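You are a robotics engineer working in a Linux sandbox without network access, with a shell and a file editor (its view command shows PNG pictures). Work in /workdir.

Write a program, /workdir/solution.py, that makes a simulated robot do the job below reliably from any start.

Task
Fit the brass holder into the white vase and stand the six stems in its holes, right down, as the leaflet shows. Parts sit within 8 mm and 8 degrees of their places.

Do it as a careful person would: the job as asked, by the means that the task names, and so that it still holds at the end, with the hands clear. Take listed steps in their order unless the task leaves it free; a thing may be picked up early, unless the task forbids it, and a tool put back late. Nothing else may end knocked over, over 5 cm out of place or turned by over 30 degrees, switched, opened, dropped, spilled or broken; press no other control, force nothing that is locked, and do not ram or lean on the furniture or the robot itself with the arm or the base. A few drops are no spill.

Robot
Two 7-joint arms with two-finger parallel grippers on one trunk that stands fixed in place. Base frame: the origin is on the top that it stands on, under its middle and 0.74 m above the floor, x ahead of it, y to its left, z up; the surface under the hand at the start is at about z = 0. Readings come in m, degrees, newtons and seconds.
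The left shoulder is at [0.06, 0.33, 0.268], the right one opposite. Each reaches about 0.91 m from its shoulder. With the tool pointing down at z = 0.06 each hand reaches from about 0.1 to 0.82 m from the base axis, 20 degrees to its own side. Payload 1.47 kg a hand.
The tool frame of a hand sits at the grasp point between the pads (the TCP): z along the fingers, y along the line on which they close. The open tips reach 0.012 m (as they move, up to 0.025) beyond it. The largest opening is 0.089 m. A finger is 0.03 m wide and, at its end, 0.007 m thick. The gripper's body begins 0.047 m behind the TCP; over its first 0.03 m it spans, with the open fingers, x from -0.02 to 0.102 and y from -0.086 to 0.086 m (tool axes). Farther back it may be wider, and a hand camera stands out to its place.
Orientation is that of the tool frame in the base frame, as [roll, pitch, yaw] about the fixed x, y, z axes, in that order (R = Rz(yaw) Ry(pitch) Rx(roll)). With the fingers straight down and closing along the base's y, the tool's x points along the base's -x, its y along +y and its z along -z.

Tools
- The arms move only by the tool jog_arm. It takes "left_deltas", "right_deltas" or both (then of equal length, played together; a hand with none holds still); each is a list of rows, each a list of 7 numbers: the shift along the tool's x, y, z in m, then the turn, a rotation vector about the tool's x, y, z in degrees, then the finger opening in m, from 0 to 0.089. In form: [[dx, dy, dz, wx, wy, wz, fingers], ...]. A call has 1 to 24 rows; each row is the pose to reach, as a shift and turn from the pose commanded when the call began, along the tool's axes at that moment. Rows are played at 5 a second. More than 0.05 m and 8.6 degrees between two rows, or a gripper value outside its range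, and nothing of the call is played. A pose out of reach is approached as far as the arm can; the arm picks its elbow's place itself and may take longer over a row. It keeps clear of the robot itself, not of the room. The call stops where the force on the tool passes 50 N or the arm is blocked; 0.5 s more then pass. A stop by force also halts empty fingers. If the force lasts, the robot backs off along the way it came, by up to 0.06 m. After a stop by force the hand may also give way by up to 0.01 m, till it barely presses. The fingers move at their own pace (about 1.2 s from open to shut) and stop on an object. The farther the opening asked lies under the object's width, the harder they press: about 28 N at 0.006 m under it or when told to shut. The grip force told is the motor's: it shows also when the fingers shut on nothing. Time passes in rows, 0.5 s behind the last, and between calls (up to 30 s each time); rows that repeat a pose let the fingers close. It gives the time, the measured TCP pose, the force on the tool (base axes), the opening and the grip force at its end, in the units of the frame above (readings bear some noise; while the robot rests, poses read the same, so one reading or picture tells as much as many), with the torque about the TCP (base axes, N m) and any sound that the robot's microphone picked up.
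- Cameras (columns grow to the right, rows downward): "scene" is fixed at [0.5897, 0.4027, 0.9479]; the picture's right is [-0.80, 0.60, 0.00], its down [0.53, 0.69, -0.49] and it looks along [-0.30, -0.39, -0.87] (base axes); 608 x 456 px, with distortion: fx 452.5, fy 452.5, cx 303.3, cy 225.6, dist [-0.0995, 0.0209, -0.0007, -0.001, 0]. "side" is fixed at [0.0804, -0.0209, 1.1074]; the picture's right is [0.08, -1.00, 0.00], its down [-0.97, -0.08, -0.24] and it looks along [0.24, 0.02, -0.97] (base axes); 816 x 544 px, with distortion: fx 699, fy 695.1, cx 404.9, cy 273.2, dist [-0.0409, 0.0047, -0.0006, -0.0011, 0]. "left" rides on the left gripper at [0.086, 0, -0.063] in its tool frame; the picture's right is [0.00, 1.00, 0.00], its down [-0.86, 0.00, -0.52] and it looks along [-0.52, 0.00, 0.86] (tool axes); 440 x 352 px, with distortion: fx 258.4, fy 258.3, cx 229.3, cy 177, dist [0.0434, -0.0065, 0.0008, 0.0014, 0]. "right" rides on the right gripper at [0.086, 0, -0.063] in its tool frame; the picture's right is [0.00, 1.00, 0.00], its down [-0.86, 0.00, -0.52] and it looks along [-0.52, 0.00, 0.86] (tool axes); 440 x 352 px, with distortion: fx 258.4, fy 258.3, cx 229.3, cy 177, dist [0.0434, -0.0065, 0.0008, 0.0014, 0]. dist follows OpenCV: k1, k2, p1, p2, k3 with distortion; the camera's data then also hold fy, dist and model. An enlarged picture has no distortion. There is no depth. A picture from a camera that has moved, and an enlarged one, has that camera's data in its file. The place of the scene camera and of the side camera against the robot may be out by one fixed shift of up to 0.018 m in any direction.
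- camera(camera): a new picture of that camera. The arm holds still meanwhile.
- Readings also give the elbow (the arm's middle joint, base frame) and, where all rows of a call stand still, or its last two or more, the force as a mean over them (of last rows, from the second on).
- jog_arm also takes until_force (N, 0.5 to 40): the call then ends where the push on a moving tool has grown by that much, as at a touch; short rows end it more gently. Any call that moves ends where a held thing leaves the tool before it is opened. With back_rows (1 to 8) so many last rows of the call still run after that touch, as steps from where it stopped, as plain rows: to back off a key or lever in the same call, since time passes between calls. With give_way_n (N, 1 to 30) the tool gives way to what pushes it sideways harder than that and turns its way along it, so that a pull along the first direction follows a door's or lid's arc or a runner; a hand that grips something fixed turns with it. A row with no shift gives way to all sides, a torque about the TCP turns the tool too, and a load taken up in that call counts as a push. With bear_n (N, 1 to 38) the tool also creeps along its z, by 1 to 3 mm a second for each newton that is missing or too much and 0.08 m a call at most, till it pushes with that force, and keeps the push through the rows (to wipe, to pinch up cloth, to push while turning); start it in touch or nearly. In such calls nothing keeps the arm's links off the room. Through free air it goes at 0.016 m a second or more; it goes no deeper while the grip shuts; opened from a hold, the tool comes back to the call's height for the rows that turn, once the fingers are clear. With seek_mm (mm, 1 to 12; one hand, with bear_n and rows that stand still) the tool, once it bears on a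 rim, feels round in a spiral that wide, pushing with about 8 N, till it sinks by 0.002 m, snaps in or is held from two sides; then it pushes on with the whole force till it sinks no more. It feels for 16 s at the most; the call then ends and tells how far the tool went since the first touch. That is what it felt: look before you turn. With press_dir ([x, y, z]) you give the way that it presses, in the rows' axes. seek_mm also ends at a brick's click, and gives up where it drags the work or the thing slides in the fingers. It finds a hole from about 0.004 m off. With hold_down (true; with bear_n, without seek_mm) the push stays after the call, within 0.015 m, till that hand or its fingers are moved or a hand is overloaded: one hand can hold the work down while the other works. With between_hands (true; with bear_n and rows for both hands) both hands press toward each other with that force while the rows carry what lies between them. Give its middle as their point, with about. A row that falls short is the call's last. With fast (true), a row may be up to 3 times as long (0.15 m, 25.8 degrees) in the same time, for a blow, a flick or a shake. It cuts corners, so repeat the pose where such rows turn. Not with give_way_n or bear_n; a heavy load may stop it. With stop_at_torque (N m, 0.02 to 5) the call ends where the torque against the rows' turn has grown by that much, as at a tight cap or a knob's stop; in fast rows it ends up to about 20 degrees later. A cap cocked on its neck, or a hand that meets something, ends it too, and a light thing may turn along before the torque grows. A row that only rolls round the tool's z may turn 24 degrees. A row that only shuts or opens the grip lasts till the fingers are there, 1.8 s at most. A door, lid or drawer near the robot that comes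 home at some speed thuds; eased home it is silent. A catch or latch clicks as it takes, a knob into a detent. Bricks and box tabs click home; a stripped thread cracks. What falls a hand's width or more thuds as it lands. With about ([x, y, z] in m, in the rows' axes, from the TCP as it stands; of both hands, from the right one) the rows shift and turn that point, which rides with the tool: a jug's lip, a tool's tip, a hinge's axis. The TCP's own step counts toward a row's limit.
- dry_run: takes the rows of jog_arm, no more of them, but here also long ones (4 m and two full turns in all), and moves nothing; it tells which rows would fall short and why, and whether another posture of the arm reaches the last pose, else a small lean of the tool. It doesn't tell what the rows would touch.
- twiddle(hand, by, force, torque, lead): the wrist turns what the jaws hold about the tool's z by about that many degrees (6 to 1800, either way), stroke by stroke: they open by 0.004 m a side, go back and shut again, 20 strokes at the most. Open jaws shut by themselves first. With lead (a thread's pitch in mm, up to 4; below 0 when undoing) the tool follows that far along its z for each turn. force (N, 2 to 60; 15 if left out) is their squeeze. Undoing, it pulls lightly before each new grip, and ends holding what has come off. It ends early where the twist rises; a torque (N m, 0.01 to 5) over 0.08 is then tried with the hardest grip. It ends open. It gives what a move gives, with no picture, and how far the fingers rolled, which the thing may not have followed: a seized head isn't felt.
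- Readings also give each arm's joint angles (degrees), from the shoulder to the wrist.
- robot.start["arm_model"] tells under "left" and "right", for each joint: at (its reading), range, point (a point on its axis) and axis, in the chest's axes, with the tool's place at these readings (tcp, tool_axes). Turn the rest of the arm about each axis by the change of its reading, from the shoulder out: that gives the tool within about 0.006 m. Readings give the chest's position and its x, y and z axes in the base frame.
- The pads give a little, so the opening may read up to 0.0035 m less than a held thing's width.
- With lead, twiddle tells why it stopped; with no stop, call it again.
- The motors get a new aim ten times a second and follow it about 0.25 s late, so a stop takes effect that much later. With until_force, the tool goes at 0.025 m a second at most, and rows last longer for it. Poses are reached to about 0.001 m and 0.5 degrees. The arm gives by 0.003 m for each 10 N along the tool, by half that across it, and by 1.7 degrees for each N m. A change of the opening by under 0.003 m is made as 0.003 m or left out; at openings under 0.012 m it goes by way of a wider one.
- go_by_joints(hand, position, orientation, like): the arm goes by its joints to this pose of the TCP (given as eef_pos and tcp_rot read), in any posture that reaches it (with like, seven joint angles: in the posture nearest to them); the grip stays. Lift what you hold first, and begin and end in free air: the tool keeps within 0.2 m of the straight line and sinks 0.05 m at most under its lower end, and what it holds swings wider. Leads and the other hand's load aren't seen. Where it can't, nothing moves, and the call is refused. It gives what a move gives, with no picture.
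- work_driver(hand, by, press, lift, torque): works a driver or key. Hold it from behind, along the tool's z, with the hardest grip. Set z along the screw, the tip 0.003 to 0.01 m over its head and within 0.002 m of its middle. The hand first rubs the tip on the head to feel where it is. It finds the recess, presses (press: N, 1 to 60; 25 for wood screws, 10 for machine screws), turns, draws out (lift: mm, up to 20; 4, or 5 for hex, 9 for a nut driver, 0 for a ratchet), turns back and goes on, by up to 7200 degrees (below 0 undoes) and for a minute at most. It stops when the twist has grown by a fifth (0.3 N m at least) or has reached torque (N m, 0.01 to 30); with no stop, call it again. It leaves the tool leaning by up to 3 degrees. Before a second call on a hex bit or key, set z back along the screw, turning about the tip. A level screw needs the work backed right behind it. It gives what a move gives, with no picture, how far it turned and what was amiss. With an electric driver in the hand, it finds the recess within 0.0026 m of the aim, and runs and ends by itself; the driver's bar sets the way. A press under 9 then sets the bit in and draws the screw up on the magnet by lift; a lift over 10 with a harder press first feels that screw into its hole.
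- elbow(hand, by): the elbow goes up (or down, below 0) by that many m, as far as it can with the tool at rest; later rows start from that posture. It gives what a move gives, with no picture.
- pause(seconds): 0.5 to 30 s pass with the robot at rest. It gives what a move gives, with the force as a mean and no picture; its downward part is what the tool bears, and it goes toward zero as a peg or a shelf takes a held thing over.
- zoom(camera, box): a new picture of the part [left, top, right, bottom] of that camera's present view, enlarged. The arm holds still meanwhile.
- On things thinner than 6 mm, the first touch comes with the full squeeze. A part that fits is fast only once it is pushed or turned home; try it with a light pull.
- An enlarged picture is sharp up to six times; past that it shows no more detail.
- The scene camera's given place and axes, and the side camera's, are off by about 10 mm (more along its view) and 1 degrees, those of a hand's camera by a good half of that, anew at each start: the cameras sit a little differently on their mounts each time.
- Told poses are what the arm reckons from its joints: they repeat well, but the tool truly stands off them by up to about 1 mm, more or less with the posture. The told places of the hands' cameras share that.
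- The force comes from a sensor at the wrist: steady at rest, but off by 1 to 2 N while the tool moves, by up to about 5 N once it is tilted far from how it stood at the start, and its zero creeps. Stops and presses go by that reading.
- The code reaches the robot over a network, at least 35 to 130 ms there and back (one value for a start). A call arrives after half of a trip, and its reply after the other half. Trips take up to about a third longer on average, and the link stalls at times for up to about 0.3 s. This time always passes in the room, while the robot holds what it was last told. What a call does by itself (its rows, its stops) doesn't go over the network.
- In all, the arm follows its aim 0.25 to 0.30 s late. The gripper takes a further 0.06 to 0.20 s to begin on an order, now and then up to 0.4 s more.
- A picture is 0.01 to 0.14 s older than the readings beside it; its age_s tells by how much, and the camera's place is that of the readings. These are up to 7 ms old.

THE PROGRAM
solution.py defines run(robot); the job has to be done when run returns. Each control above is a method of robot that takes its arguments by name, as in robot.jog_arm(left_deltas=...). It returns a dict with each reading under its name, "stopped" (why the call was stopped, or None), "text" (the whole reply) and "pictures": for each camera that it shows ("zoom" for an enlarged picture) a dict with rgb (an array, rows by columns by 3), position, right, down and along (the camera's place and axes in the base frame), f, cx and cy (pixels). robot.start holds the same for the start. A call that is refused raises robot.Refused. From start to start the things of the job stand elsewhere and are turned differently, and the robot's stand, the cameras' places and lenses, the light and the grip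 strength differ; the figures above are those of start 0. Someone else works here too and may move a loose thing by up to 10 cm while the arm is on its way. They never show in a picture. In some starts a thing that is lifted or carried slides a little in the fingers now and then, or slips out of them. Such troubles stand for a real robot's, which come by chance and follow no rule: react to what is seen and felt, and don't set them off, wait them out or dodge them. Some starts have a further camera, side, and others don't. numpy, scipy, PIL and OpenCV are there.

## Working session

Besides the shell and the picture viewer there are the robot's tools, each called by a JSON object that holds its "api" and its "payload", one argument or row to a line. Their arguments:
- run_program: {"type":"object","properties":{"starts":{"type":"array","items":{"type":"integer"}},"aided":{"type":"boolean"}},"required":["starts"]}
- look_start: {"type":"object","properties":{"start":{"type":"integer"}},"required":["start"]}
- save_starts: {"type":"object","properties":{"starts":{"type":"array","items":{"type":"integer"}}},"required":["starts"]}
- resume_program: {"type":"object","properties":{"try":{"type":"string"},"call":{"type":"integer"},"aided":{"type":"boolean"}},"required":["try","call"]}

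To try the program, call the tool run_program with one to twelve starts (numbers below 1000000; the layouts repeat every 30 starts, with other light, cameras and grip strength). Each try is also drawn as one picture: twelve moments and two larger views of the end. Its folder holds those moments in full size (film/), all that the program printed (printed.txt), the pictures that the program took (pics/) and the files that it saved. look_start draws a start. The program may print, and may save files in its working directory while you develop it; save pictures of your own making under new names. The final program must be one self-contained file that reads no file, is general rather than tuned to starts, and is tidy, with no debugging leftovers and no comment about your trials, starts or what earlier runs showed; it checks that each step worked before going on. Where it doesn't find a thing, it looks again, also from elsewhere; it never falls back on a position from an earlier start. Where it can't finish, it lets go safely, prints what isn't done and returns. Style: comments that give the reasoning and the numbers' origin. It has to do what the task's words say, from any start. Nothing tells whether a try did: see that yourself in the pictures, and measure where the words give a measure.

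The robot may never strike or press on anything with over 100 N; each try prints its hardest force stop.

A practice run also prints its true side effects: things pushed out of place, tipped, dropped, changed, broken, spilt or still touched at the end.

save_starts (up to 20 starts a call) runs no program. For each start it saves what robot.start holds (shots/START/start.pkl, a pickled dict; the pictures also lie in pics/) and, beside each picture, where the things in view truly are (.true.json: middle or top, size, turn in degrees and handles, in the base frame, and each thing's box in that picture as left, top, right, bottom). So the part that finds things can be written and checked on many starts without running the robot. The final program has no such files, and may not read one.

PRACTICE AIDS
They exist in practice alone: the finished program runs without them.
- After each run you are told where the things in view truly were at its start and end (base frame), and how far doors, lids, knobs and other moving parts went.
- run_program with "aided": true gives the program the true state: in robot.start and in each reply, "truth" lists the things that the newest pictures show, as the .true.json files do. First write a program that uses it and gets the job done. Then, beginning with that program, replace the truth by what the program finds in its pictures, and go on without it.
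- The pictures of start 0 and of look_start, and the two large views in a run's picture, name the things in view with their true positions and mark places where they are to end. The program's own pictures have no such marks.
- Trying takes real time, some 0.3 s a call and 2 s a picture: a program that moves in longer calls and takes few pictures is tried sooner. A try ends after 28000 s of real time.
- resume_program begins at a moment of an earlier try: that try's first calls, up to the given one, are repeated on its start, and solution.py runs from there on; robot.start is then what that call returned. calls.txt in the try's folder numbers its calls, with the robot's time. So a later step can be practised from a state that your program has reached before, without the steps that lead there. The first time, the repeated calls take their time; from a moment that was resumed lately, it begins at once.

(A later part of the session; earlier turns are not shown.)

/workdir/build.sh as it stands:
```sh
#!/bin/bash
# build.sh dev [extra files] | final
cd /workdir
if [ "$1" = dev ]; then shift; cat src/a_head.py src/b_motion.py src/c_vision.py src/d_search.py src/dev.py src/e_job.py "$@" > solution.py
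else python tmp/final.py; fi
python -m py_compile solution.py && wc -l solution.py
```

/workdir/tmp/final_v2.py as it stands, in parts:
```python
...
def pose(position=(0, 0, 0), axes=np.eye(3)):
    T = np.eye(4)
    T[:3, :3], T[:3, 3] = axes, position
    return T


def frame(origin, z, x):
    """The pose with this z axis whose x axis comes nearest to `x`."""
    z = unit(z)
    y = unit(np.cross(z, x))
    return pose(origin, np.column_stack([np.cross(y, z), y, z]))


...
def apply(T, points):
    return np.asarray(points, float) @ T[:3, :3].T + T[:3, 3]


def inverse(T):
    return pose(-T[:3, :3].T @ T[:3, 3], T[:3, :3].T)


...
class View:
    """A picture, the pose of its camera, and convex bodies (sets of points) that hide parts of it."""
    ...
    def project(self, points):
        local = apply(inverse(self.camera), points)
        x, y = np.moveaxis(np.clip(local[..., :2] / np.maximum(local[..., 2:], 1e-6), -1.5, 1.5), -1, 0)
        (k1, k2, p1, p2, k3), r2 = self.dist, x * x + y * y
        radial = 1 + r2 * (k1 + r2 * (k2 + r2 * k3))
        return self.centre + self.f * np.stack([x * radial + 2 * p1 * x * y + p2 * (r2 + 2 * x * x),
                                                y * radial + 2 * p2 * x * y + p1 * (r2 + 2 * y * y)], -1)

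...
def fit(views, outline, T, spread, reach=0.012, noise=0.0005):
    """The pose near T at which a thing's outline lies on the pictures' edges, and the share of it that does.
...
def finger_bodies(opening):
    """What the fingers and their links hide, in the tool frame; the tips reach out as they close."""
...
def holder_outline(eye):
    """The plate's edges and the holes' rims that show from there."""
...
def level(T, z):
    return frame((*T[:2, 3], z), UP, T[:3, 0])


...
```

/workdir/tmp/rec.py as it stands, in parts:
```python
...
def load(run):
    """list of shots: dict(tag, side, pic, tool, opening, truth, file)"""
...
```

```bash
cd /workdir; grep -n -E "camera|zoom" runs/043_start228/calls.txt | sed -n 40,80p | tr '\n' ';'; echo; ls runs/043_start228/pics/*.png | xargs -n1 basename | tr '\n' ' '
```

```text
121:121 161.1 s zoom;127:127 167.9 s zoom;131:131 174.4 s camera;133:133 175.7 s zoom;138:138 182.6 s zoom;142:142 191.3 s zoom;144:144 192.8 s zoom;150:150 200.2 s zoom;154:154 206.4 s camera;156:156 207.8 s zoom;161:161 214.9 s zoom;164:164 221.3 s zoom;166:166 222.8 s zoom;172:172 229.7 s zoom;175:175 235.9 s camera;185:185 253.8 s camera;187:187 256.0 s camera;192:192 264.7 s camera;194:194 266.2 s camera;196:196 268.4 s camera;199:199 283.1 s zoom;204:204 294.5 s zoom;206:206 296.1 s zoom;212:212 302.9 s zoom;215:215 306.6 s camera;217:217 308.0 s zoom;222:222 312.5 s zoom;227:227 319.8 s zoom;229:229 321.7 s zoom;
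000_left.png 000_right.png 000_scene.png 000_side.png 001_left.png 002_zoom.png 003_zoom.png 004_right.png 005_zoom.png 006_zoom.png 011_left.png 013_left.png 017_right.png 019_right.png 022_right.png 026_right.png 028_right.png 032_right.png 035_right.png 038_right.png 040_right.png 044_right.png 050_right.png 056_zoom.png 061_zoom.png 063_zoom.png 070_zoom.png 075_right.png 077_zoom.png 084_zoom.png 089_zoom.png 091_zoom.png 098_zoom.png 102_left.png 104_zoom.png 110_zoom.png 114_zoom.png 116_zoom.png 123_zoom.png 126_left.png 129_zoom.png 134_zoom.png 142_zoom.png 144_zoom.png 150_zoom.png 155_right.png 157_zoom.png 163_zoom.png 168_zoom.png 170_zoom.png 176_zoom.png 181_right.png 183_zoom.png 189_zoom.png 192_zoom.png 194_zoom.png 201_zoom.png 204_left.png 216_left.png 218_left.png 223_right.png 226_right.png 228_right.png 232_zoom.png 237_zoom.png 240_zoom.png 246_zoom.png 249_right.png 251_zoom.png 257_zoom.png 262_zoom.png 264_zoom.png 
```

```bash
cd /workdir; sed -n 315,450p src/e_job.py; cat src/c_vision.py
```

```text
    def note_holder(self, H, slack):
        """Its two ends look alike; the holes keep their numbers if the end nearer to the former one is taken."""
        if self.holder is not None:
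            H = facing(H, self.holder)
        self.seated = abs(H[2, 3] - SEATED) < slack and H[2, 2] > np.cos(np.radians(5))
        self.holder = level(H, SEATED) if self.seated else H
        self.furnish()

    def look_down(self, spots):
        """Views straight down from those of the places that a hand gets to."""
        for spot in spots:
            hand = self.left if spot[1] > 0 else self.right
            yaws = np.array([0, 25, -25, 60, -60])
            try:
                self.use(hand, OPEN)
                hand.travel([[frame(spot, -UP, heading(90 + yaw)) @ inverse(MOUNT)] for yaw in yaws], 0.025 * abs(yaws))
            except Trouble:
                continue
            if not hand.calibrated:
                hand.calibrate()
            self.robot.tag = "survey"  # DEV
            yield hand.look()

    def survey(self):
        """Look down on the table from several places; from more of them while something is missing or a trouble recurs."""
        views = []
        for rounds, shift in enumerate(((0, 0, 0), (0.08, 0.09, 0.02), (-0.06, -0.09, 0.04), (0.1, -0.08, 0)), 1):
            new = list(self.look_down(SPOTS + shift))
            views += new
            self.find_leaflet(views)
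            holder, vase = self.find_holder(views), self.find_vase(views)
            if holder is not None:
                # A holder that stands higher than the vase's rim hides the vase.
                self.vase = vase if vase is not None else level(holder, VASE[2]) if holder[2, 3] > VASE[2] else None
                self.note_holder(holder, 0.01)
                if self.seated:
                    self.inspect()
            elif not self.seated:
                self.holder, self.vase = None, vase
            self.lying = self.find_stems(views)
            self.furnish()
            log("SURVEY", None if holder is None else six(holder), None if vase is None else six(vase), [(s.kind, six(s.pose)[:3]) for s in self.lying])  # DEV
            complete = holder is not None and self.vase is not None and len(self.lying) + len(self.standing) == 6
            if complete and rounds >= self.repeats:
                break
            tipped = self.find_tipped_holder(new) if self.holder is None and self.vase is not None else None
            if tipped is not None:
                self.right_holder(tipped)
                raise Trouble("the holder had fallen on its side")
        if self.holder is None or self.vase is None:
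            raise Trouble("the holder or the vase was not found")

    def stands(self, view, k):
        """Whether a stalk rises from the hole; its first 0.02 m show against the plate."""
        _, contrast = stalk_near([view], hole_pose(self.holder, k) @ pose(0.003 * UP), 0.02, 0.004)
        log("STANDS", k, np.round(contrast, 2))  # DEV
        return contrast > 0.04

    def inspect(self):
        """Look at the holder from its side: is it right down in the vase, and in which holes do stalks stand?

        The camera stands 0.2 m beside and above it, clear of the stems; 0.004 m is half of what the task allows."""
        beside = frame((0.2, 0, 0.19), (-0.2, 0, -0.18), (0, -1, 0)) @ inverse(MOUNT)
        ways = [[level(self.holder, SEATED) @ spun(UP, yaw) @ beside] for yaw in (90, -90, 70, -70, 110, -110)]
        hand = min(self.hands, key=lambda hand: cheapest(hand, ways) + 2 * (not hand.other.parked()))
        hand.other.park()
        hand.travel(ways)
        self.robot.tag = "inspect"  # DEV
        view = hand.look(self.holder[:3, 3], 2)
        H, support = fit([view], holder_outline, self.holder, [0.004, 0.004, 0.004, 0.02, 0.03, 0.03])
        log("INSPECT", hand.side, round(support, 2), six(inverse(self.holder) @ H), six(H))  # DEV
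        if support < 0.7:
            raise Trouble("the holder is not where it was")
        self.note_holder(H, 0.004)
        self.standing = {k: kind for kind, holes in PAIRS.items() for k in holes if self.stands(view, k)}
        self.furnish()

    def use(self, hand, opening):
        """Clear the way for a hand and set its fingers."""
        hand.other.park()
        if abs(hand.opening - opening) > 0.003:
            hand.jog(grip=opening)

    # The holder

    def right_holder(self, H):
        """Stand a holder that lies on its side on the table by the vase, as far as can be from the stems' boards."""
        self.note_holder(H, 0)
        ways = tipped_ways(H)
        hand = min(self.hands, key=lambda hand: cheapest(hand, ways, close=("holder",), tips=finger_balls(WIDE)))
        self.use(hand, WIDE)
        _, grasp, lifted = ways[hand.travel(ways, close=("holder",))]
        hand.move(back(grasp, 0.04))
        if hand.jog(grasp, step=0.01, until_force=6):
            hand.rise(0.08)
            raise Trouble("the holder is not between the fingers")
        hand.take(H, HOLDER_BALLS, HEIGHT)
        self.holder = None
        self.furnish()
        hand.move(lifted)
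        places = [level(self.vase, HEIGHT) @ pose(reach * heading(way), turn(UP, yaw))
                  for reach in (0.12, 0.17) for way in range(0, 360, 30) for yaw in range(0, 180, 30)]
        room = self.room.gap(carried(np.array(places), HOLDER_BALLS), -1)
        best = np.argsort(-room)[:8].repeat(2)
        ways = [righting_way(places[i] @ spun(UP, 180 * n), inverse(hand.held)) for n, i in enumerate(best)]
        way = ways[hand.travel(ways, 50 * (room.max() - room[best]), close=(), tips=finger_balls(HEIGHT + 0.01))]
        log("RIGHTING", room[best].round(3), six(way[2]))  # DEV
        hand.move(way[1])
        hand.jog(way[2], step=0.004, until_force=4)
        hand.release(HEIGHT + 0.01)
        # It weighs under 2 N, so a push of 8 N means that something is in its way.
        for T in way[3:-1]:
            if hand.jog(T, step=0.005, until_force=8):
                break
        hand.rise(0.07)

    def take_holder(self):
        """Grip and lift the holder with the hand that gets best to both it and the vase; returns that hand."""
        costs = [cheapest(hand, holder_ways(self.holder), close=("holder", "vase"), tips=finger_balls(WIDE))
                 + cheapest(hand, vase_ways(self.vase), close=("holder", "vase"), tips=finger_balls(PLATE[1]))
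                 for hand in self.hands]
        hand = self.hands[np.argmin(costs)]
        self.use(hand, WIDE)
        ways = holder_ways(self.holder)
        way = ways[hand.travel(ways, close=("holder", "vase"))]
        self.robot.tag = "holder_look"  # DEV
        views = [hand.look()]
        hand.move(way[1], rest=1)
        views.append(hand.look())
        H, support = fit(views, holder_outline, self.holder, [0.004] * 3 + [0.06, 0.08, 0.04])
        log("HFIT", support, six(inverse(self.holder) @ H))  # DEV
        # Brass on wood has faint edges from up here; the look from the grasp is the strict one.
        if support < 0.6:
            raise Trouble("the holder is not where it was")
        grasp = H @ inverse(self.holder) @ way[2]
# ------------------------------------------------------------------ vision

# A hand camera in its tool frame (x right, y down, z along its view), as the data sheet has it.
MOUNT = frame((0.086, 0, -0.063), (-0.517, 0, 0.856), (0, 1, 0))


class View:
    """A picture, the pose of its camera, and convex bodies (sets of points) that hide parts of it."""

    def __init__(self, picture, camera, hiding=()):
        self.rgb = np.asarray(picture["rgb"], np.float32)
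        self.size = np.array(self.rgb.shape[1::-1])
        self.camera, self.eye = camera, camera[:3, 3]
        self.f = np.array([picture["f"], picture.get("fy", picture["f"])])
        self.centre = np.array([picture["cx"], picture["cy"]])
        self.dist = picture.get("dist", np.zeros(5))
        self.clear = np.pad(np.ones(self.size[::-1] - 4, np.uint8), 2)
        for points in hiding:
            cv2.fillConvexPoly(self.clear, cv2.convexHull(self.project(points).astype(np.int32)), 0)

    def project(self, points):
        local = apply(inverse(self.camera), points)
        x, y = np.moveaxis(np.clip(local[..., :2] / np.maximum(local[..., 2:], 1e-6), -1.5, 1.5), -1, 0)
        (k1, k2, p1, p2, k3), r2 = self.dist, x * x + y * y
        radial = 1 + r2 * (k1 + r2 * (k2 + r2 * k3))
        return self.centre + self.f * np.stack([x * radial + 2 * p1 * x * y + p2 * (r2 + 2 * x * x),
                                                y * radial + 2 * p2 * x * y + p1 * (r2 + 2 * y * y)], -1)

    def shows(self, points):
        pixels = np.clip(self.project(points), 0, self.size - 1).astype(int)
        return self.clear[pixels[..., 1], pixels[..., 0]] > 0

    def colours(self, points):
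        pixels = self.project(points).astype(np.float32)
        flat = pixels.reshape(-1, pixels.shape[-2], 2)
        return cv2.remap(self.rgb, flat, None, cv2.INTER_LINEAR, borderMode=cv2.BORDER_REPLICATE).reshape(
            pixels.shape[:-1] + (3,))

    def log_colours(self, points):
        """Differences between these do not change with the light's strength."""
        return np.log(self.colours(points) + 8)

    def tints(self, points, share):
        """Log colours less a share of their brightness, which shadows and shading change."""
        colours = self.log_colours(points)
        return colours - share * colours.mean(-1, keepdims=True)

    def pixel(self, point):
        """The size of a pixel at that place."""
        return apply(inverse(self.camera), point)[..., 2] / self.f[0]


def edge(a, b, sign=0, pitch=0.003):
    """Samples of a straight edge: middle, half length as a vector, and whether its left is
    brighter (1), darker (-1) or just other (0) than its right."""
    a, b = np.array(a, float), np.array(b, float)
    count = max(2, round(np.linalg.norm(b - a) / pitch))
    half = (b - a) / count / 2
    return np.c_[np.linspace(a + half, b - half, count), np.tile(half, (count, 1)), np.full(count, sign)]


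def contrasts(view, T, edges, offsets):
    """How the colour changes across each edge sample at these offsets, and how a motion of T shifts the sample."""
    edges = edges[view.shows(apply(T, edges[:, :3]))]
    if not len(edges):
        return np.zeros((0, len(offsets))), np.zeros((0, 6))
    point, half, sign = edges[:, :3], edges[:, 3:6], edges[:, 6:]
    across = unit(np.cross(half, point - apply(inverse(T), view.eye)))
    grid = (point[:, None, None] + across[:, None, None] * offsets[:, None]
            + half[:, None, None] * np.linspace(-0.8, 0.8, 5)[:, None, None])
    blur = max(0.8, 0.8 * np.median(view.pixel(apply(T, point))) / (offsets[1] - offsets[0]))
    step = 2.5 * blur * ndimage.gaussian_filter1d(view.colours(apply(T, grid)).mean(1), blur, axis=1, order=1, mode="nearest")
    height = np.where(sign, np.maximum(0, sign * step.sum(2) / np.sqrt(3)), np.linalg.norm(step, axis=2))
    return height, np.c_[across, np.cross(point, across)]


def fit(views, outline, T, spread, reach=0.012, noise=0.0005):
    """The pose near T at which a thing's outline lies on the pictures' edges, and the share of it that does.

    `outline` gives the edge samples for a camera's place in the thing's frame; `spread` is the uncertainty
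    of T along and about its own axes, `noise` that of a sample. Many guesses slide to the nearest edges, and
    the best one is refined on a finer scale. Shadows and glints hide some of a true outline, so a share over
    two thirds is taken to mean that the thing is there."""
    spread, moved = np.array(spread, float), np.zeros(6)
    for reach, guesses in ((reach, 200), (0.003, 30), (0.0015, 1)):
        offsets = np.linspace(-reach, reach, 81)
        step, index = reach / 40, np.arange(81)
        height, J = (np.concatenate(part) for part in zip(*[
            contrasts(view, T, outline(apply(inverse(T), view.eye)), offsets) for view in views]))
        if len(J) < 12:
            return T, 0.0
        before, after = np.roll(height, 1, 1), np.roll(height, -1, 1)
        # Steps under 7 grey levels are the picture's grain.
        peak = (height >= before) & (height > after) & (height > 7) & (index % 80 > 0)
        exact = offsets + step * (after - before) / np.maximum(2 * (2 * height - before - after), 1e-6)
        strength = np.where(peak, height / (height + 20), 0).astype(np.float32)
        rows = np.arange(len(J))
        x = np.random.default_rng(0).normal(0, 1, (guesses, 6)) * np.minimum(spread, reach / 2 / np.abs(J).max(0).clip(1e-3))
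        x[0] = 0
        for width in (6, 3, 1.5) if guesses > 1 else (10, 6):
            pull = strength[:, None, :] * np.exp(-0.5 * ((index - index[:, None]) / width) ** 2).astype(np.float32)
            best, weight = pull.argmax(2), pull.max(2)
            for _ in range(4):
                at = np.clip(np.rint(x @ J.T / step).astype(int) + 40, 0, 80)
                w = weight[rows, at] / (noise if guesses == 1 else 0.0005) ** 2
                target = np.where(w > 0, exact[rows, best[rows, at]], 0)
                x = np.linalg.solve((J.T * w[:, None]) @ J + np.diag(spread ** -2.0),
                                    ((w * target) @ J - moved / spread ** 2)[..., None])[..., 0]
        k = np.argmax(weight[rows, at].sum(1) - 0.5 * (((moved + x) / spread) ** 2).sum(1))
        T, moved = nudged(T, x[k]), moved + x[k]
    return T, float(np.mean((np.abs(target[k] - J @ x[k]) < 0.0005) & (weight[rows, at[k]] > 0.05)))


def corners(x, y, z):
    return np.array(list(itertools.product(x, y, z)))


def finger_bodies(opening):
    """What the fingers and their links hide, in the tool frame; the tips reach out as they close."""
    half, tip = opening / 2, 0.013 + 0.013 * np.sqrt(1 - min(opening / OPEN, 1))
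    pad = np.r_[corners((-0.016, 0.016), (half - 0.001, half + 0.008), (tip,)),
                corners((-0.016, 0.016), (half - 0.001, half + 0.012), (tip - 0.04,))]
    link = np.r_[corners((-0.012, 0.014), (half, half + 0.02), (tip - 0.04,)),
                 corners((-0.012, 0.014), (half, half + 0.04), (tip - 0.075,))]
    return [part * (1, side, 1) for part in (pad, link) for side in (1, -1)]


def finger_outline(_eye):
    """The silhouette of the fully open fingers in the tool frame: the pad's end and far side, the finger's back and tip."""
    lines = np.array([[(0.011, 0.0445, 0.0117), (-0.011, 0.0445, 0.0117)],
                      [(-0.0146, 0.0445, 0.007), (-0.0146, 0.0444, -0.022)],
                      [(0.0157, 0.0514, -0.004), (0.0157, 0.0514, 0.010)],
                      [(0.0081, 0.0581, -0.024), (0.0081, 0.058, -0.011)],
                      [(0.0157, 0.0505, 0.0106), (0.0157, 0.047, 0.0106)]])
    return np.concatenate([edge(a, b, -1, 0.0012) for a, b in np.r_[lines, lines[:, ::-1] * (1, -1, 1)]])


def fingers_in(view):
    """Roughly how far the open fingers stand off their told place: where their outline is darkest inside, brightest outside."""
    edges = finger_outline(None)[::3]
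    across = 0.002 * unit(np.cross(edges[:, 3:6], edges[:, :3] - view.eye))
    shifts = corners(*[np.arange(-0.027, 0.028, 0.003)] * 3)
    points = edges[:, :3] + shifts[:, None]
    step = (view.log_colours(points - across) - view.log_colours(points + across)).mean(-1)
    return pose(shifts[(np.clip(step, -0.4, 0.4) * view.shows(points)).mean(1).argmax()])


def colour_gains(view, T):
    """Gains that undo the colour cast of the light and the camera, judged by the black pads of the open fingers at T.

    In the usual light the pads' red, green and blue are as 1.09, 1 and 0.9; the parts take on 0.6 of their cast."""
    pads = apply(T, corners(np.linspace(-0.011, 0.011, 6), (-OPEN / 2, OPEN / 2), np.linspace(-0.015, 0.007, 6)))
    cast = np.median(view.colours(pads) + 1, 0) / (1.09, 1, 0.9)
    return (cast.mean() / cast) ** 0.6


# The holder is a plate on a plug; its frame is at the middle of its top. Its holes, from close pictures:
# the place along the plate, the outward tilt in degrees, and the depth along the bore as felt with a stem.
PLATE = np.array([0.166, 0.052, 0.014])
PLUG = np.array([0.148, 0.037, 0.032])
HEIGHT = PLATE[2] + PLUG[2]
HOLES = [(-0.065, -32.5, 0.045), (-0.039, -19.5, 0.0417), (-0.013, -6.5, 0.0392),
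         (0.013, 6.5, 0.0392), (0.039, 19.5, 0.0417), (0.065, 32.5, 0.045)]
RIMS = np.array([[0.0132, 0.0046, 0.0045], [0.0398, 0.005, 0.0046], [0.0661, 0.0052, 0.0048]])


def holder_outline(eye):
    """The plate's edges and the holes' rims that show from there."""
    middle, half = np.array([0, 0, -PLATE[2] / 2]), PLATE / 2
    edges = []
    for i, j, k in ((0, 1, 2), (1, 2, 0), (2, 0, 1)):
        for signs in itertools.product((-1, 1), repeat=2):
            centre = middle.copy()
            centre[[j, k]] += signs * half[[j, k]]
            # How wide the two faces at this edge look; the edges of a face seen as a mere line blur together.
            facing = signs * unit(eye - centre)[[j, k]] * PLATE[[k, j]]
            if facing.max() > 0.001 and not ((facing > 0.0001) & (facing < 0.001)).any():
                along = np.eye(3)[i] * (half[i] - 0.001)
                edges.append(edge(centre - along, centre + along, pitch=0.004 if i == 0 else 0.002))
    if unit(eye)[2] > 0.2:
        angles = np.arange(12) * np.pi / 6
        ring = np.c_[np.cos(angles), np.sin(angles), np.zeros(12)]
        for x, a, b in np.r_[RIMS, RIMS * (-1, 1, 1)]:
            edges.append(np.c_[ring * (a, b, 0) + (x, 0, 0), np.cross(UP, ring) * (a, b, 0) * 0.12, np.zeros(12)])
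    return np.concatenate(edges)


def tipped_outline(eye):
    """The holder on its side, y axis up: the plate less the edge that the plug hides, and the plug's upper face."""
    plate = holder_outline(eye)
    x, y, top, bottom = PLUG[0] / 2, PLUG[1] / 2, -PLATE[2] - 0.005, -HEIGHT
    plug = [(x, y, top), (x, y, bottom), (-x, y, bottom), (-x, y, top)]
    return np.concatenate([plate[(plate[:, 1] > -y) | (plate[:, 2] > -PLATE[2] / 2)]]
                          + [edge(a, b) for a, b in zip(plug, plug[1:])])


# The vase's frame is at the middle of its rim. Of the rim: its outer and inner rounding, and its width.
VASE = np.array([0.168, 0.056, 0.085])
RIM = np.array([0.0051, 0.0037, 0.0089])


def vase_outline(eye):
    """The rim is rounded, so only its silhouettes are sharp: the outer edge of a far wall, the inner of a near one."""
    edges = []
    for i, sign in itertools.product((0, 1), (1, -1)):
        out = sign * np.eye(3)[i]
        along = np.cross(UP, out)
        for side, radius, wall in ((1, RIM[0], VASE[i] / 2), (-1, RIM[1], VASE[i] / 2 - RIM[2])):
            if side * (eye @ out - wall) < 0:
                centre = (wall - side * radius) * out - radius * UP
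                touch = centre + side * radius * unit(np.cross(along, eye - centre))
                half = side * along * (VASE[1 - i] / 2 - 0.013)
                edges.append(edge(touch - half, touch + half, 1, 0.004 if i else 0.0015))
    return np.concatenate(edges)


# A stem's frame is at its foot, z toward its head. By kind: its length, and how far the middle of its head is from the foot.
STEMS = {"long": (0.269, 0.229), "flower": (0.205, 0.193), "short": (0.204, 0.164)}
# A stalk's radius, and the height at which it lies on its rests.
STALK = 0.0022
RESTS = 0.036


def stalk_near(views, T, length, reach):
    """The frame near T whose z axis lies on a stalk for that length, and the stalk's least contrast in the pictures.

    Each picture gives the straight band of a stalk's width that differs most from both its sides.
    A stalk's contrast is 0.06 or more, that of bare brass or board about 0.01."""
    share, offsets = np.linspace(0, 1, 40)[:, None], np.linspace(-reach, reach, 61)
    ends = np.array([(a, b) for a in range(61) for b in range(61) if abs(offsets[a] - offsets[b]) < 0.1 * length])
    lines = np.rint(ends[:, 0] + share * (ends[:, 1] - ends[:, 0])).astype(int)
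    bands = offsets[:, None] + STALK * np.linspace(-1.5, 1.5, 16)
    points, rows, shifts, least = share * length * UP, [], [], 1.0
    for view in views:
        across = unit(np.cross(UP, apply(inverse(T), view.eye)))
        grid = apply(T, points[:, None, None] + bands[..., None] * across)
        left, middle, right = (part.mean(2) for part in np.split(view.tints(grid, 0.8), (3, 13), 2))
        contrast = np.sqrt(np.maximum(((middle - left) * (middle - right)).sum(-1), 0)) * view.shows(grid).all(-1)
        contrast = np.take_along_axis(contrast, lines, 1)
        best = np.sqrt(contrast).sum(0).argmax()
        least = min(least, np.median(contrast[:, best]))
        rows.append(np.c_[np.tile(across, (40, 1)), np.cross(points, across)])
        shifts.append(offsets[lines[:, best]])
    STATS[:] = least,  # DEV
    return nudged(T, np.linalg.lstsq(np.concatenate(rows), np.concatenate(shifts), rcond=1e-4)[0]), least


def foot_in(views, T, reach, beyond=0.003):
    """T moved along its z axis to where the stalk that lies on it ends, or None if no end shows within reach.

    The search goes on `beyond` that, so that a rest under the stalk does not pass for its end."""
    along = np.arange(-reach - beyond, reach + 0.03, 0.00025)
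    line = apply(T, np.outer(along, UP))
    stalk = []
    for view in views:
        across = 0.004 * unit(np.cross(T[:3, 2], T[:3, 3] - view.eye))
        left, middle, right = view.tints(np.array([line - across, line, line + across]), 0.5)
        # On the stalk the colour stands out from both sides and is like that farther up.
        apart = np.linalg.norm([middle - left, middle - right], axis=2).min(0)
        odd = np.linalg.norm(middle - np.median(middle[along > reach], 0), axis=1)
        stalk.append(apart / (apart + 0.8 * odd + 0.02) * view.shows(line))
    # In doubt, as along a shadow's edge, the end is taken to be where it is expected.
    k = np.cumsum((np.mean(stalk, 0) - 0.5 + 0.1 * np.sign(along))[::-1])[::-1].argmax()
    STATS[:] = along[k], np.mean(stalk, 0)[k:].mean()  # DEV
    return T @ pose(along[k] * UP) if abs(along[k]) < reach and views[-1].shows(line[k - 8]) else None
```

View /workdir/runs/043_start228/pics/204_left.png

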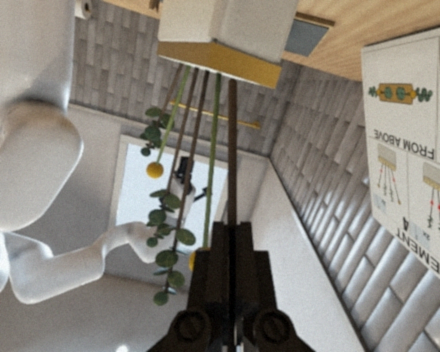

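```bash
cd /workdir; cat runs/043_start228/pics/204_left.json | head -50; ls runs/044_start228 runs/044_start228/pics | tr '\n' ' '; cat runs/044_start228/log.txt | grep -E "MOUNT|GAINS"
```

```text
{"position": [0.368, 0.1259, 0.1069], "right": [0.9634, 0.0015, -0.2679], "down": [0.2512, 0.3428, 0.9053], "along": [0.0931, -0.9394, 0.3298], "f": 258.4, "cx": 229.3, "cy": 177.0, "fy": 258.3, "dist": [0.0434, -0.0065, 0.0008, 0.0014, 0], "model": "radial", "age_s": 0.016}runs/044_start228: calls.txt film film.png log.txt pics printed.txt record.pkl solution.py  runs/044_start228/pics: 000_left.json 000_left.png 000_right.json 000_right.png 000_scene.json 000_scene.png 000_side.json 000_side.png 001_left.json 001_left.png 002_zoom.json 002_zoom.png 003_zoom.json 003_zoom.png 004_right.json 004_right.png 005_zoom.json 005_zoom.png 006_zoom.json 006_zoom.png 011_left.json 011_left.png 013_left.json 013_left.png 017_right.json 017_right.png 020_right.json 020_right.png 022_right.json 022_right.png 026_right.json 026_right.png 028_right.json 028_right.png 032_right.json 032_right.png 035_right.json 035_right.png 038_right.json 038_right.png 040_right.json 040_right.png 044_right.json 044_right.png 050_right.json 050_right.png 056_zoom.json 056_zoom.png 061_zoom.json 061_zoom.png 063_zoom.json 063_zoom.png 070_zoom.json 070_zoom.png 074_right.json 074_right.png 076_zoom.json 076_zoom.png 082_zoom.json 082_zoom.png 091_zoom.json 091_zoom.png 094_zoom.json 094_zoom.png 101_zoom.json 101_zoom.png 104_left.json 104_left.png 107_zoom.json 107_zoom.png 113_zoom.json 113_zoom.png 116_zoom.json 116_zoom.png 119_zoom.json 119_zoom.png 125_zoom.json 125_zoom.png 129_left.json 129_left.png 131_zoom.json 131_zoom.png 137_zoom.json 137_zoom.png 142_zoom.json 142_zoom.png 151_zoom.json 151_zoom.png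 153_zoom.json 153_zoom.png 159_zoom.json 159_zoom.png 165_right.json 165_right.png 167_zoom.json 167_zoom.png 173_zoom.json 173_zoom.png 178_zoom.json 178_zoom.png 180_zoom.json 180_zoom.png 186_zoom.json 186_zoom.png 191_right.json 191_right.png 193_zoom.json 193_zoom.png 199_zoom.json 199_zoom.png 202_zoom.json 202_zoom.png 204_zoom.json 204_zoom.png 211_zoom.json 211_zoom.png 215_left.json 215_left.png 217_zoom.json 217_zoom.png 223_zoom.json 223_zoom.png 227_zoom.json 227_zoom.png MOUNT left 1.0 [-4.9  1.   0.9 -0.4  0.   0.1]
GAINS [1.025 0.998 0.978]
MOUNT right 0.9917355371900827 [ 0.8  1.8  4.7  0.4 -0.4 -0.1]
GAINS [1.035 0.999 0.969]
```

```bash
cd /workdir; export OMP_NUM_THREADS=1 OPENBLAS_NUM_THREADS=1; cat src/a_head.py | sed -n 1,99p; cat src/dev.py; python - <<'E'
import pickle
r=pickle.load(open('/workdir/runs/044_start228/record.pkl','rb'))
print(type(r), len(r))
x=r[-10] if isinstance(r,list) else r
print(type(x), x.keys() if hasattr(x,'keys') else [type(i) for i in x])
E
```

```text
"""Fit the brass holder into the white vase, then stand the six stems in it in the leaflet's order.

Only the hands' cameras are used: they can be calibrated on the fingers, and up close they show a part
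and its place in one picture. The parts' outlines are fitted to the pictures' edges, every contact is
made with a small force limit, and each step is checked by sight or touch. After any trouble the hand
sets down what it holds, and the job goes on from a new look at the table.

Poses are 4 x 4 matrices in the base frame. Lengths are in m, and the parts' sizes are as measured.
"""
import collections
import itertools

import cv2
import numpy as np
from scipy import ndimage
from scipy.spatial.transform import Rotation

UP = np.array([0.0, 0.0, 1.0])
OPEN = 0.089


class Trouble(Exception):
    """A step did not work; the text says what was seen or felt."""


# ---------------------------------------------------------------- geometry

def unit(v):
    v = np.asarray(v, float)
    return v / np.linalg.norm(v, axis=-1, keepdims=True)


def turn(axis, degrees):
    return Rotation.from_rotvec(unit(axis) * degrees, degrees=True).as_matrix()


def heading(degrees):
    return np.array([np.cos(np.radians(degrees)), np.sin(np.radians(degrees)), 0.0])


def pose(position=(0, 0, 0), axes=np.eye(3)):
    T = np.eye(4)
    T[:3, :3], T[:3, 3] = axes, position
    return T


def frame(origin, z, x):
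    """The pose with this z axis whose x axis comes nearest to `x`."""
    z = unit(z)
    y = unit(np.cross(z, x))
    return pose(origin, np.column_stack([np.cross(y, z), y, z]))


def spun(axis, degrees):
    return pose(axes=turn(axis, degrees))


def apply(T, points):
    return np.asarray(points, float) @ T[:3, :3].T + T[:3, 3]


def inverse(T):
    return pose(-T[:3, :3].T @ T[:3, 3], T[:3, :3].T)


def shifted(T, by):
    return pose(T[:3, 3] + by, T[:3, :3])


def nudged(T, six):
    """T after a small shift and turn (m, radians) along its own axes."""
    return T @ pose(six[:3], Rotation.from_rotvec(six[3:]).as_matrix())


def distance(A, B):
    return np.linalg.norm(A[:3, 3] - B[:3, 3])


def angle_between(A, B):
    return np.degrees(Rotation.from_matrix(A[:3, :3].T @ B[:3, :3]).magnitude())


def between(A, B, share):
    w = Rotation.from_matrix(A[:3, :3].T @ B[:3, :3]).as_rotvec()
    return pose(A[:3, 3] + share * (B[:3, 3] - A[:3, 3]),
                A[:3, :3] @ Rotation.from_rotvec(share * w).as_matrix())


def beads(a, b, radius, count):
    """Balls (x, y, z, radius) along a line."""
    return np.c_[np.linspace(a, b, count), np.broadcast_to(radius, count)]


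def carried(T, balls):
    """Balls after one pose, or after each of many."""
    centres = balls[:, :3] @ np.swapaxes(T[..., :3, :3], -1, -2) + T[..., None, :3, 3]
    return np.concatenate([centres, np.broadcast_to(balls[:, 3:], centres.shape[:-1] + (1,))], -1)


import pickle as _pickle
np.set_printoptions(suppress=True, linewidth=200)
def log(*a):
    with open('log.txt', 'a') as f: print(*a, file=f)
class Recorder:
    """Development only: keeps every reply (without its pixels) with the number of the call."""
    def __init__(s, robot):
        s.robot, s.start, s.Refused, s.n, s.calls, s.tag = robot, robot.start, robot.Refused, 0, [], None
        s.keep('start', {}, robot.start)
    def keep(s, name, kw, r):
        r = dict(r)
        r['pictures'] = {k: {a: b for a, b in p.items() if a != 'rgb'} for k, p in r.get('pictures', {}).items()}
        s.calls.append(dict(n=s.n, name=name, kw=kw, reply=r, tag=s.tag))
    def save(s):
        _pickle.dump(s.calls, open('record.pkl', 'wb'))
    def __getattr__(s, name):
        def call(**kw):
            s.n += 1
            r = getattr(s.robot, name)(**kw)
            s.keep(name, kw, r)
            return r
        return call
def why(arm, q, close=None, tips=None, other=None):
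    T, links = arm.chain.links(q); links = links[0]; out = []
    body, tp = carried(T[0], BODY), carried(T[0], arm.tips() if tips is None else tips)
    for pre, B in (('L', links), ('B', body), ('T', tp)):
        for i, b in enumerate(B):
            b = b[None]
            out.append((round(float(gaps(b, arm.other.balls(other))), 3), pre + str(i), 'other'))
            if pre == 'L' and i < 2: continue
            if pre != 'L': out.append((round(float(gaps(b, links[:7])) + 0.02, 3), pre + str(i), 'self'))
            elif i >= 7: out.append((round(float(gaps(b, links[:2])) + 0.02, 3), pre + str(i), 'self'))
            for n, t in arm.room.things.items():
                if not (pre == 'T' and close and n in close): out.append((round(float(gaps(b, t)), 3), pre + str(i), n))
            r = Room(); r.leaflet = arm.room.leaflet; r.things = {0: np.array([[9, 9, 9, 0.]])}
            out.append((round(float(r.gap(b, -1)), 3), pre + str(i), 'leaflet'))
            r.leaflet = None
            out.append((round(float(r.gap(b, 0.055 if close is None or pre == 'L' else 0.015 if pre == 'B' else -1)), 3), pre + str(i), 'floor'))
            r.boxes = arm.room.boxes
            if not (pre == 'T' and close and 'vase' in close): out.append((round(float(r.gap(b, -1)), 3), pre + str(i), 'box'))
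    return sorted(out, key=lambda o: o[0])[:3]
STATS = []
def six(T): return np.r_[T[:3, 3] * 1000, Rotation.from_matrix(T[:3, :3]).as_rotvec(degrees=True)].round(1)
<class 'list'> 200
<class 'dict'> dict_keys(['n', 'name', 'kw', 'reply', 'tag'])
```

```bash
cd /workdir; export OMP_NUM_THREADS=1 OPENBLAS_NUM_THREADS=1; cat > tmp/t228.py <<'E'
import sys, json; sys.path.insert(0,'/workdir/tmp')
import importlib.util
spec=importlib.util.spec_from_file_location('s','/workdir/tmp/final_v2.py'); s=importlib.util.module_from_spec(spec); spec.loader.exec_module(s)
import numpy as np, cv2
from scipy.spatial.transform import Rotation
np.set_printoptions(suppress=True,precision=2)
def six(T): return np.r_[T[:3, 3] * 1000, Rotation.from_matrix(T[:3, :3]).as_rotvec(degrees=True)].round(1)
def un6(v): v=np.array(v,float); return s.pose(v[:3]/1000, Rotation.from_rotvec(v[3:],degrees=True).as_matrix())
for f in ('runs/043_start228/pics/204_left','runs/044_start228/pics/215_left'):
    p=json.load(open(f+'.json')); p['rgb']=cv2.imread(f+'.png')[...,::-1]
    C=s.frame(p['position'],p['along'],p['right'])
    tool=C@s.inverse(s.MOUNT); mount=s.inverse(un6([-4.9,1,0.9,-0.4,0,0.1]))@s.MOUNT
    v=s.View(p,tool@mount,[s.apply(tool,b) for b in s.finger_bodies(0.0044)])
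    H0=s.level(un6([337.5,-126.9,97.8,0.2,0.1,64.3]),s.SEATED)
    print(f, v.eye, s.apply(s.inverse(H0),v.eye))
    for d in ((0,0,0),(3,1,0),(-3,1,0),(0,3,0),(0,-3,0)):
        H,sup=s.fit([v],s.holder_outline,H0@s.pose(np.array(d)/1000),[0.004,0.004,0.001,0.004,0.004,0.028],0.012)
        print(d,round(sup,2),six(s.inverse(H0)@H))
    img=cv2.resize(p['rgb'][...,::-1].copy(),None,fx=5,fy=5,interpolation=cv2.INTER_CUBIC)
    e=s.holder_outline(s.apply(s.inverse(H),v.eye))
    for q in v.project(s.apply(H,e[:,:3])): cv2.circle(img,tuple(int(round((a+0.5)*5)) for a in q),2,(0,0,255),-1)
    cv2.imwrite('tmp/t228_%s.png'%f[5:8],img[0:700,600:1600])
a=[cv2.imread('tmp/t228_%s.png'%k) for k in('043','044')]
cv2.imwrite('tmp/t228.png',np.vstack(a))
E
python tmp/t228.py
```

```text
runs/043_start228/pics/204_left [0.37 0.13 0.1 ] [0.24 0.08 0.  ]
(0, 0, 0) 0.83 [-3.  -0.3 -0.9  0.   0.  -1. ]
(3, 1, 0) 0.69 [ 7.6 -0.6 -1.   0.1  0.1 -1.2]
(-3, 1, 0) 0.82 [-3.4 -0.4 -0.9  0.   0.  -1.1]
(0, 3, 0) 0.84 [-2.3 -0.  -0.8  0.  -0.  -0.9]
(0, -3, 0) 0.81 [-3.2 -0.5 -0.9  0.   0.  -1. ]
runs/044_start228/pics/215_left [0.33 0.12 0.12] [0.22 0.12 0.02]
(0, 0, 0) 0.89 [-2.6 -1.  -0.8 -0.1 -0.  -0.1]
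(3, 1, 0) 0.89 [-2.2 -0.8 -0.8 -0.1 -0.  -0.1]
(-3, 1, 0) 0.89 [-2.8 -1.1 -0.9 -0.1 -0.  -0.2]
(0, 3, 0) 0.89 [-2.4 -0.9 -0.8 -0.1 -0.  -0.1]
(0, -3, 0) 0.89 [-2.7 -1.  -0.9 -0.1 -0.  -0.1]
```

View /workdir/tmp/t228.png

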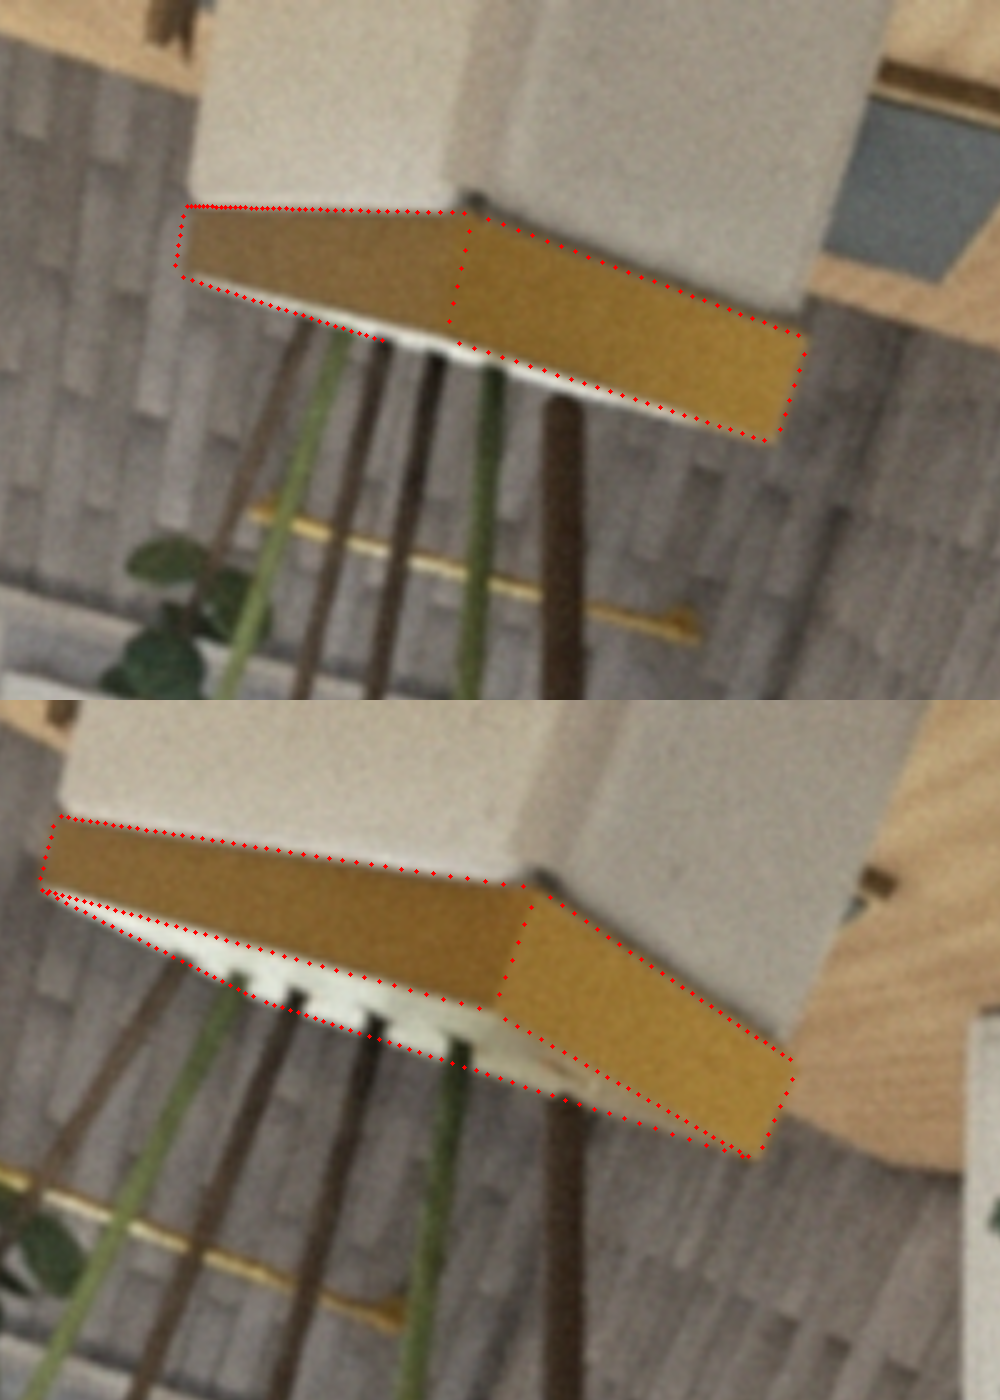

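```bash
cd /workdir; ./build.sh final; cmp solution.py tmp/final_v2.py && echo same; grep -n -E "DEV|log\(|pickle|open\(|truth|STATS" solution.py
```

```text
1512 solution.py
same
448:        return np.log(self.colours(points) + 8)
```

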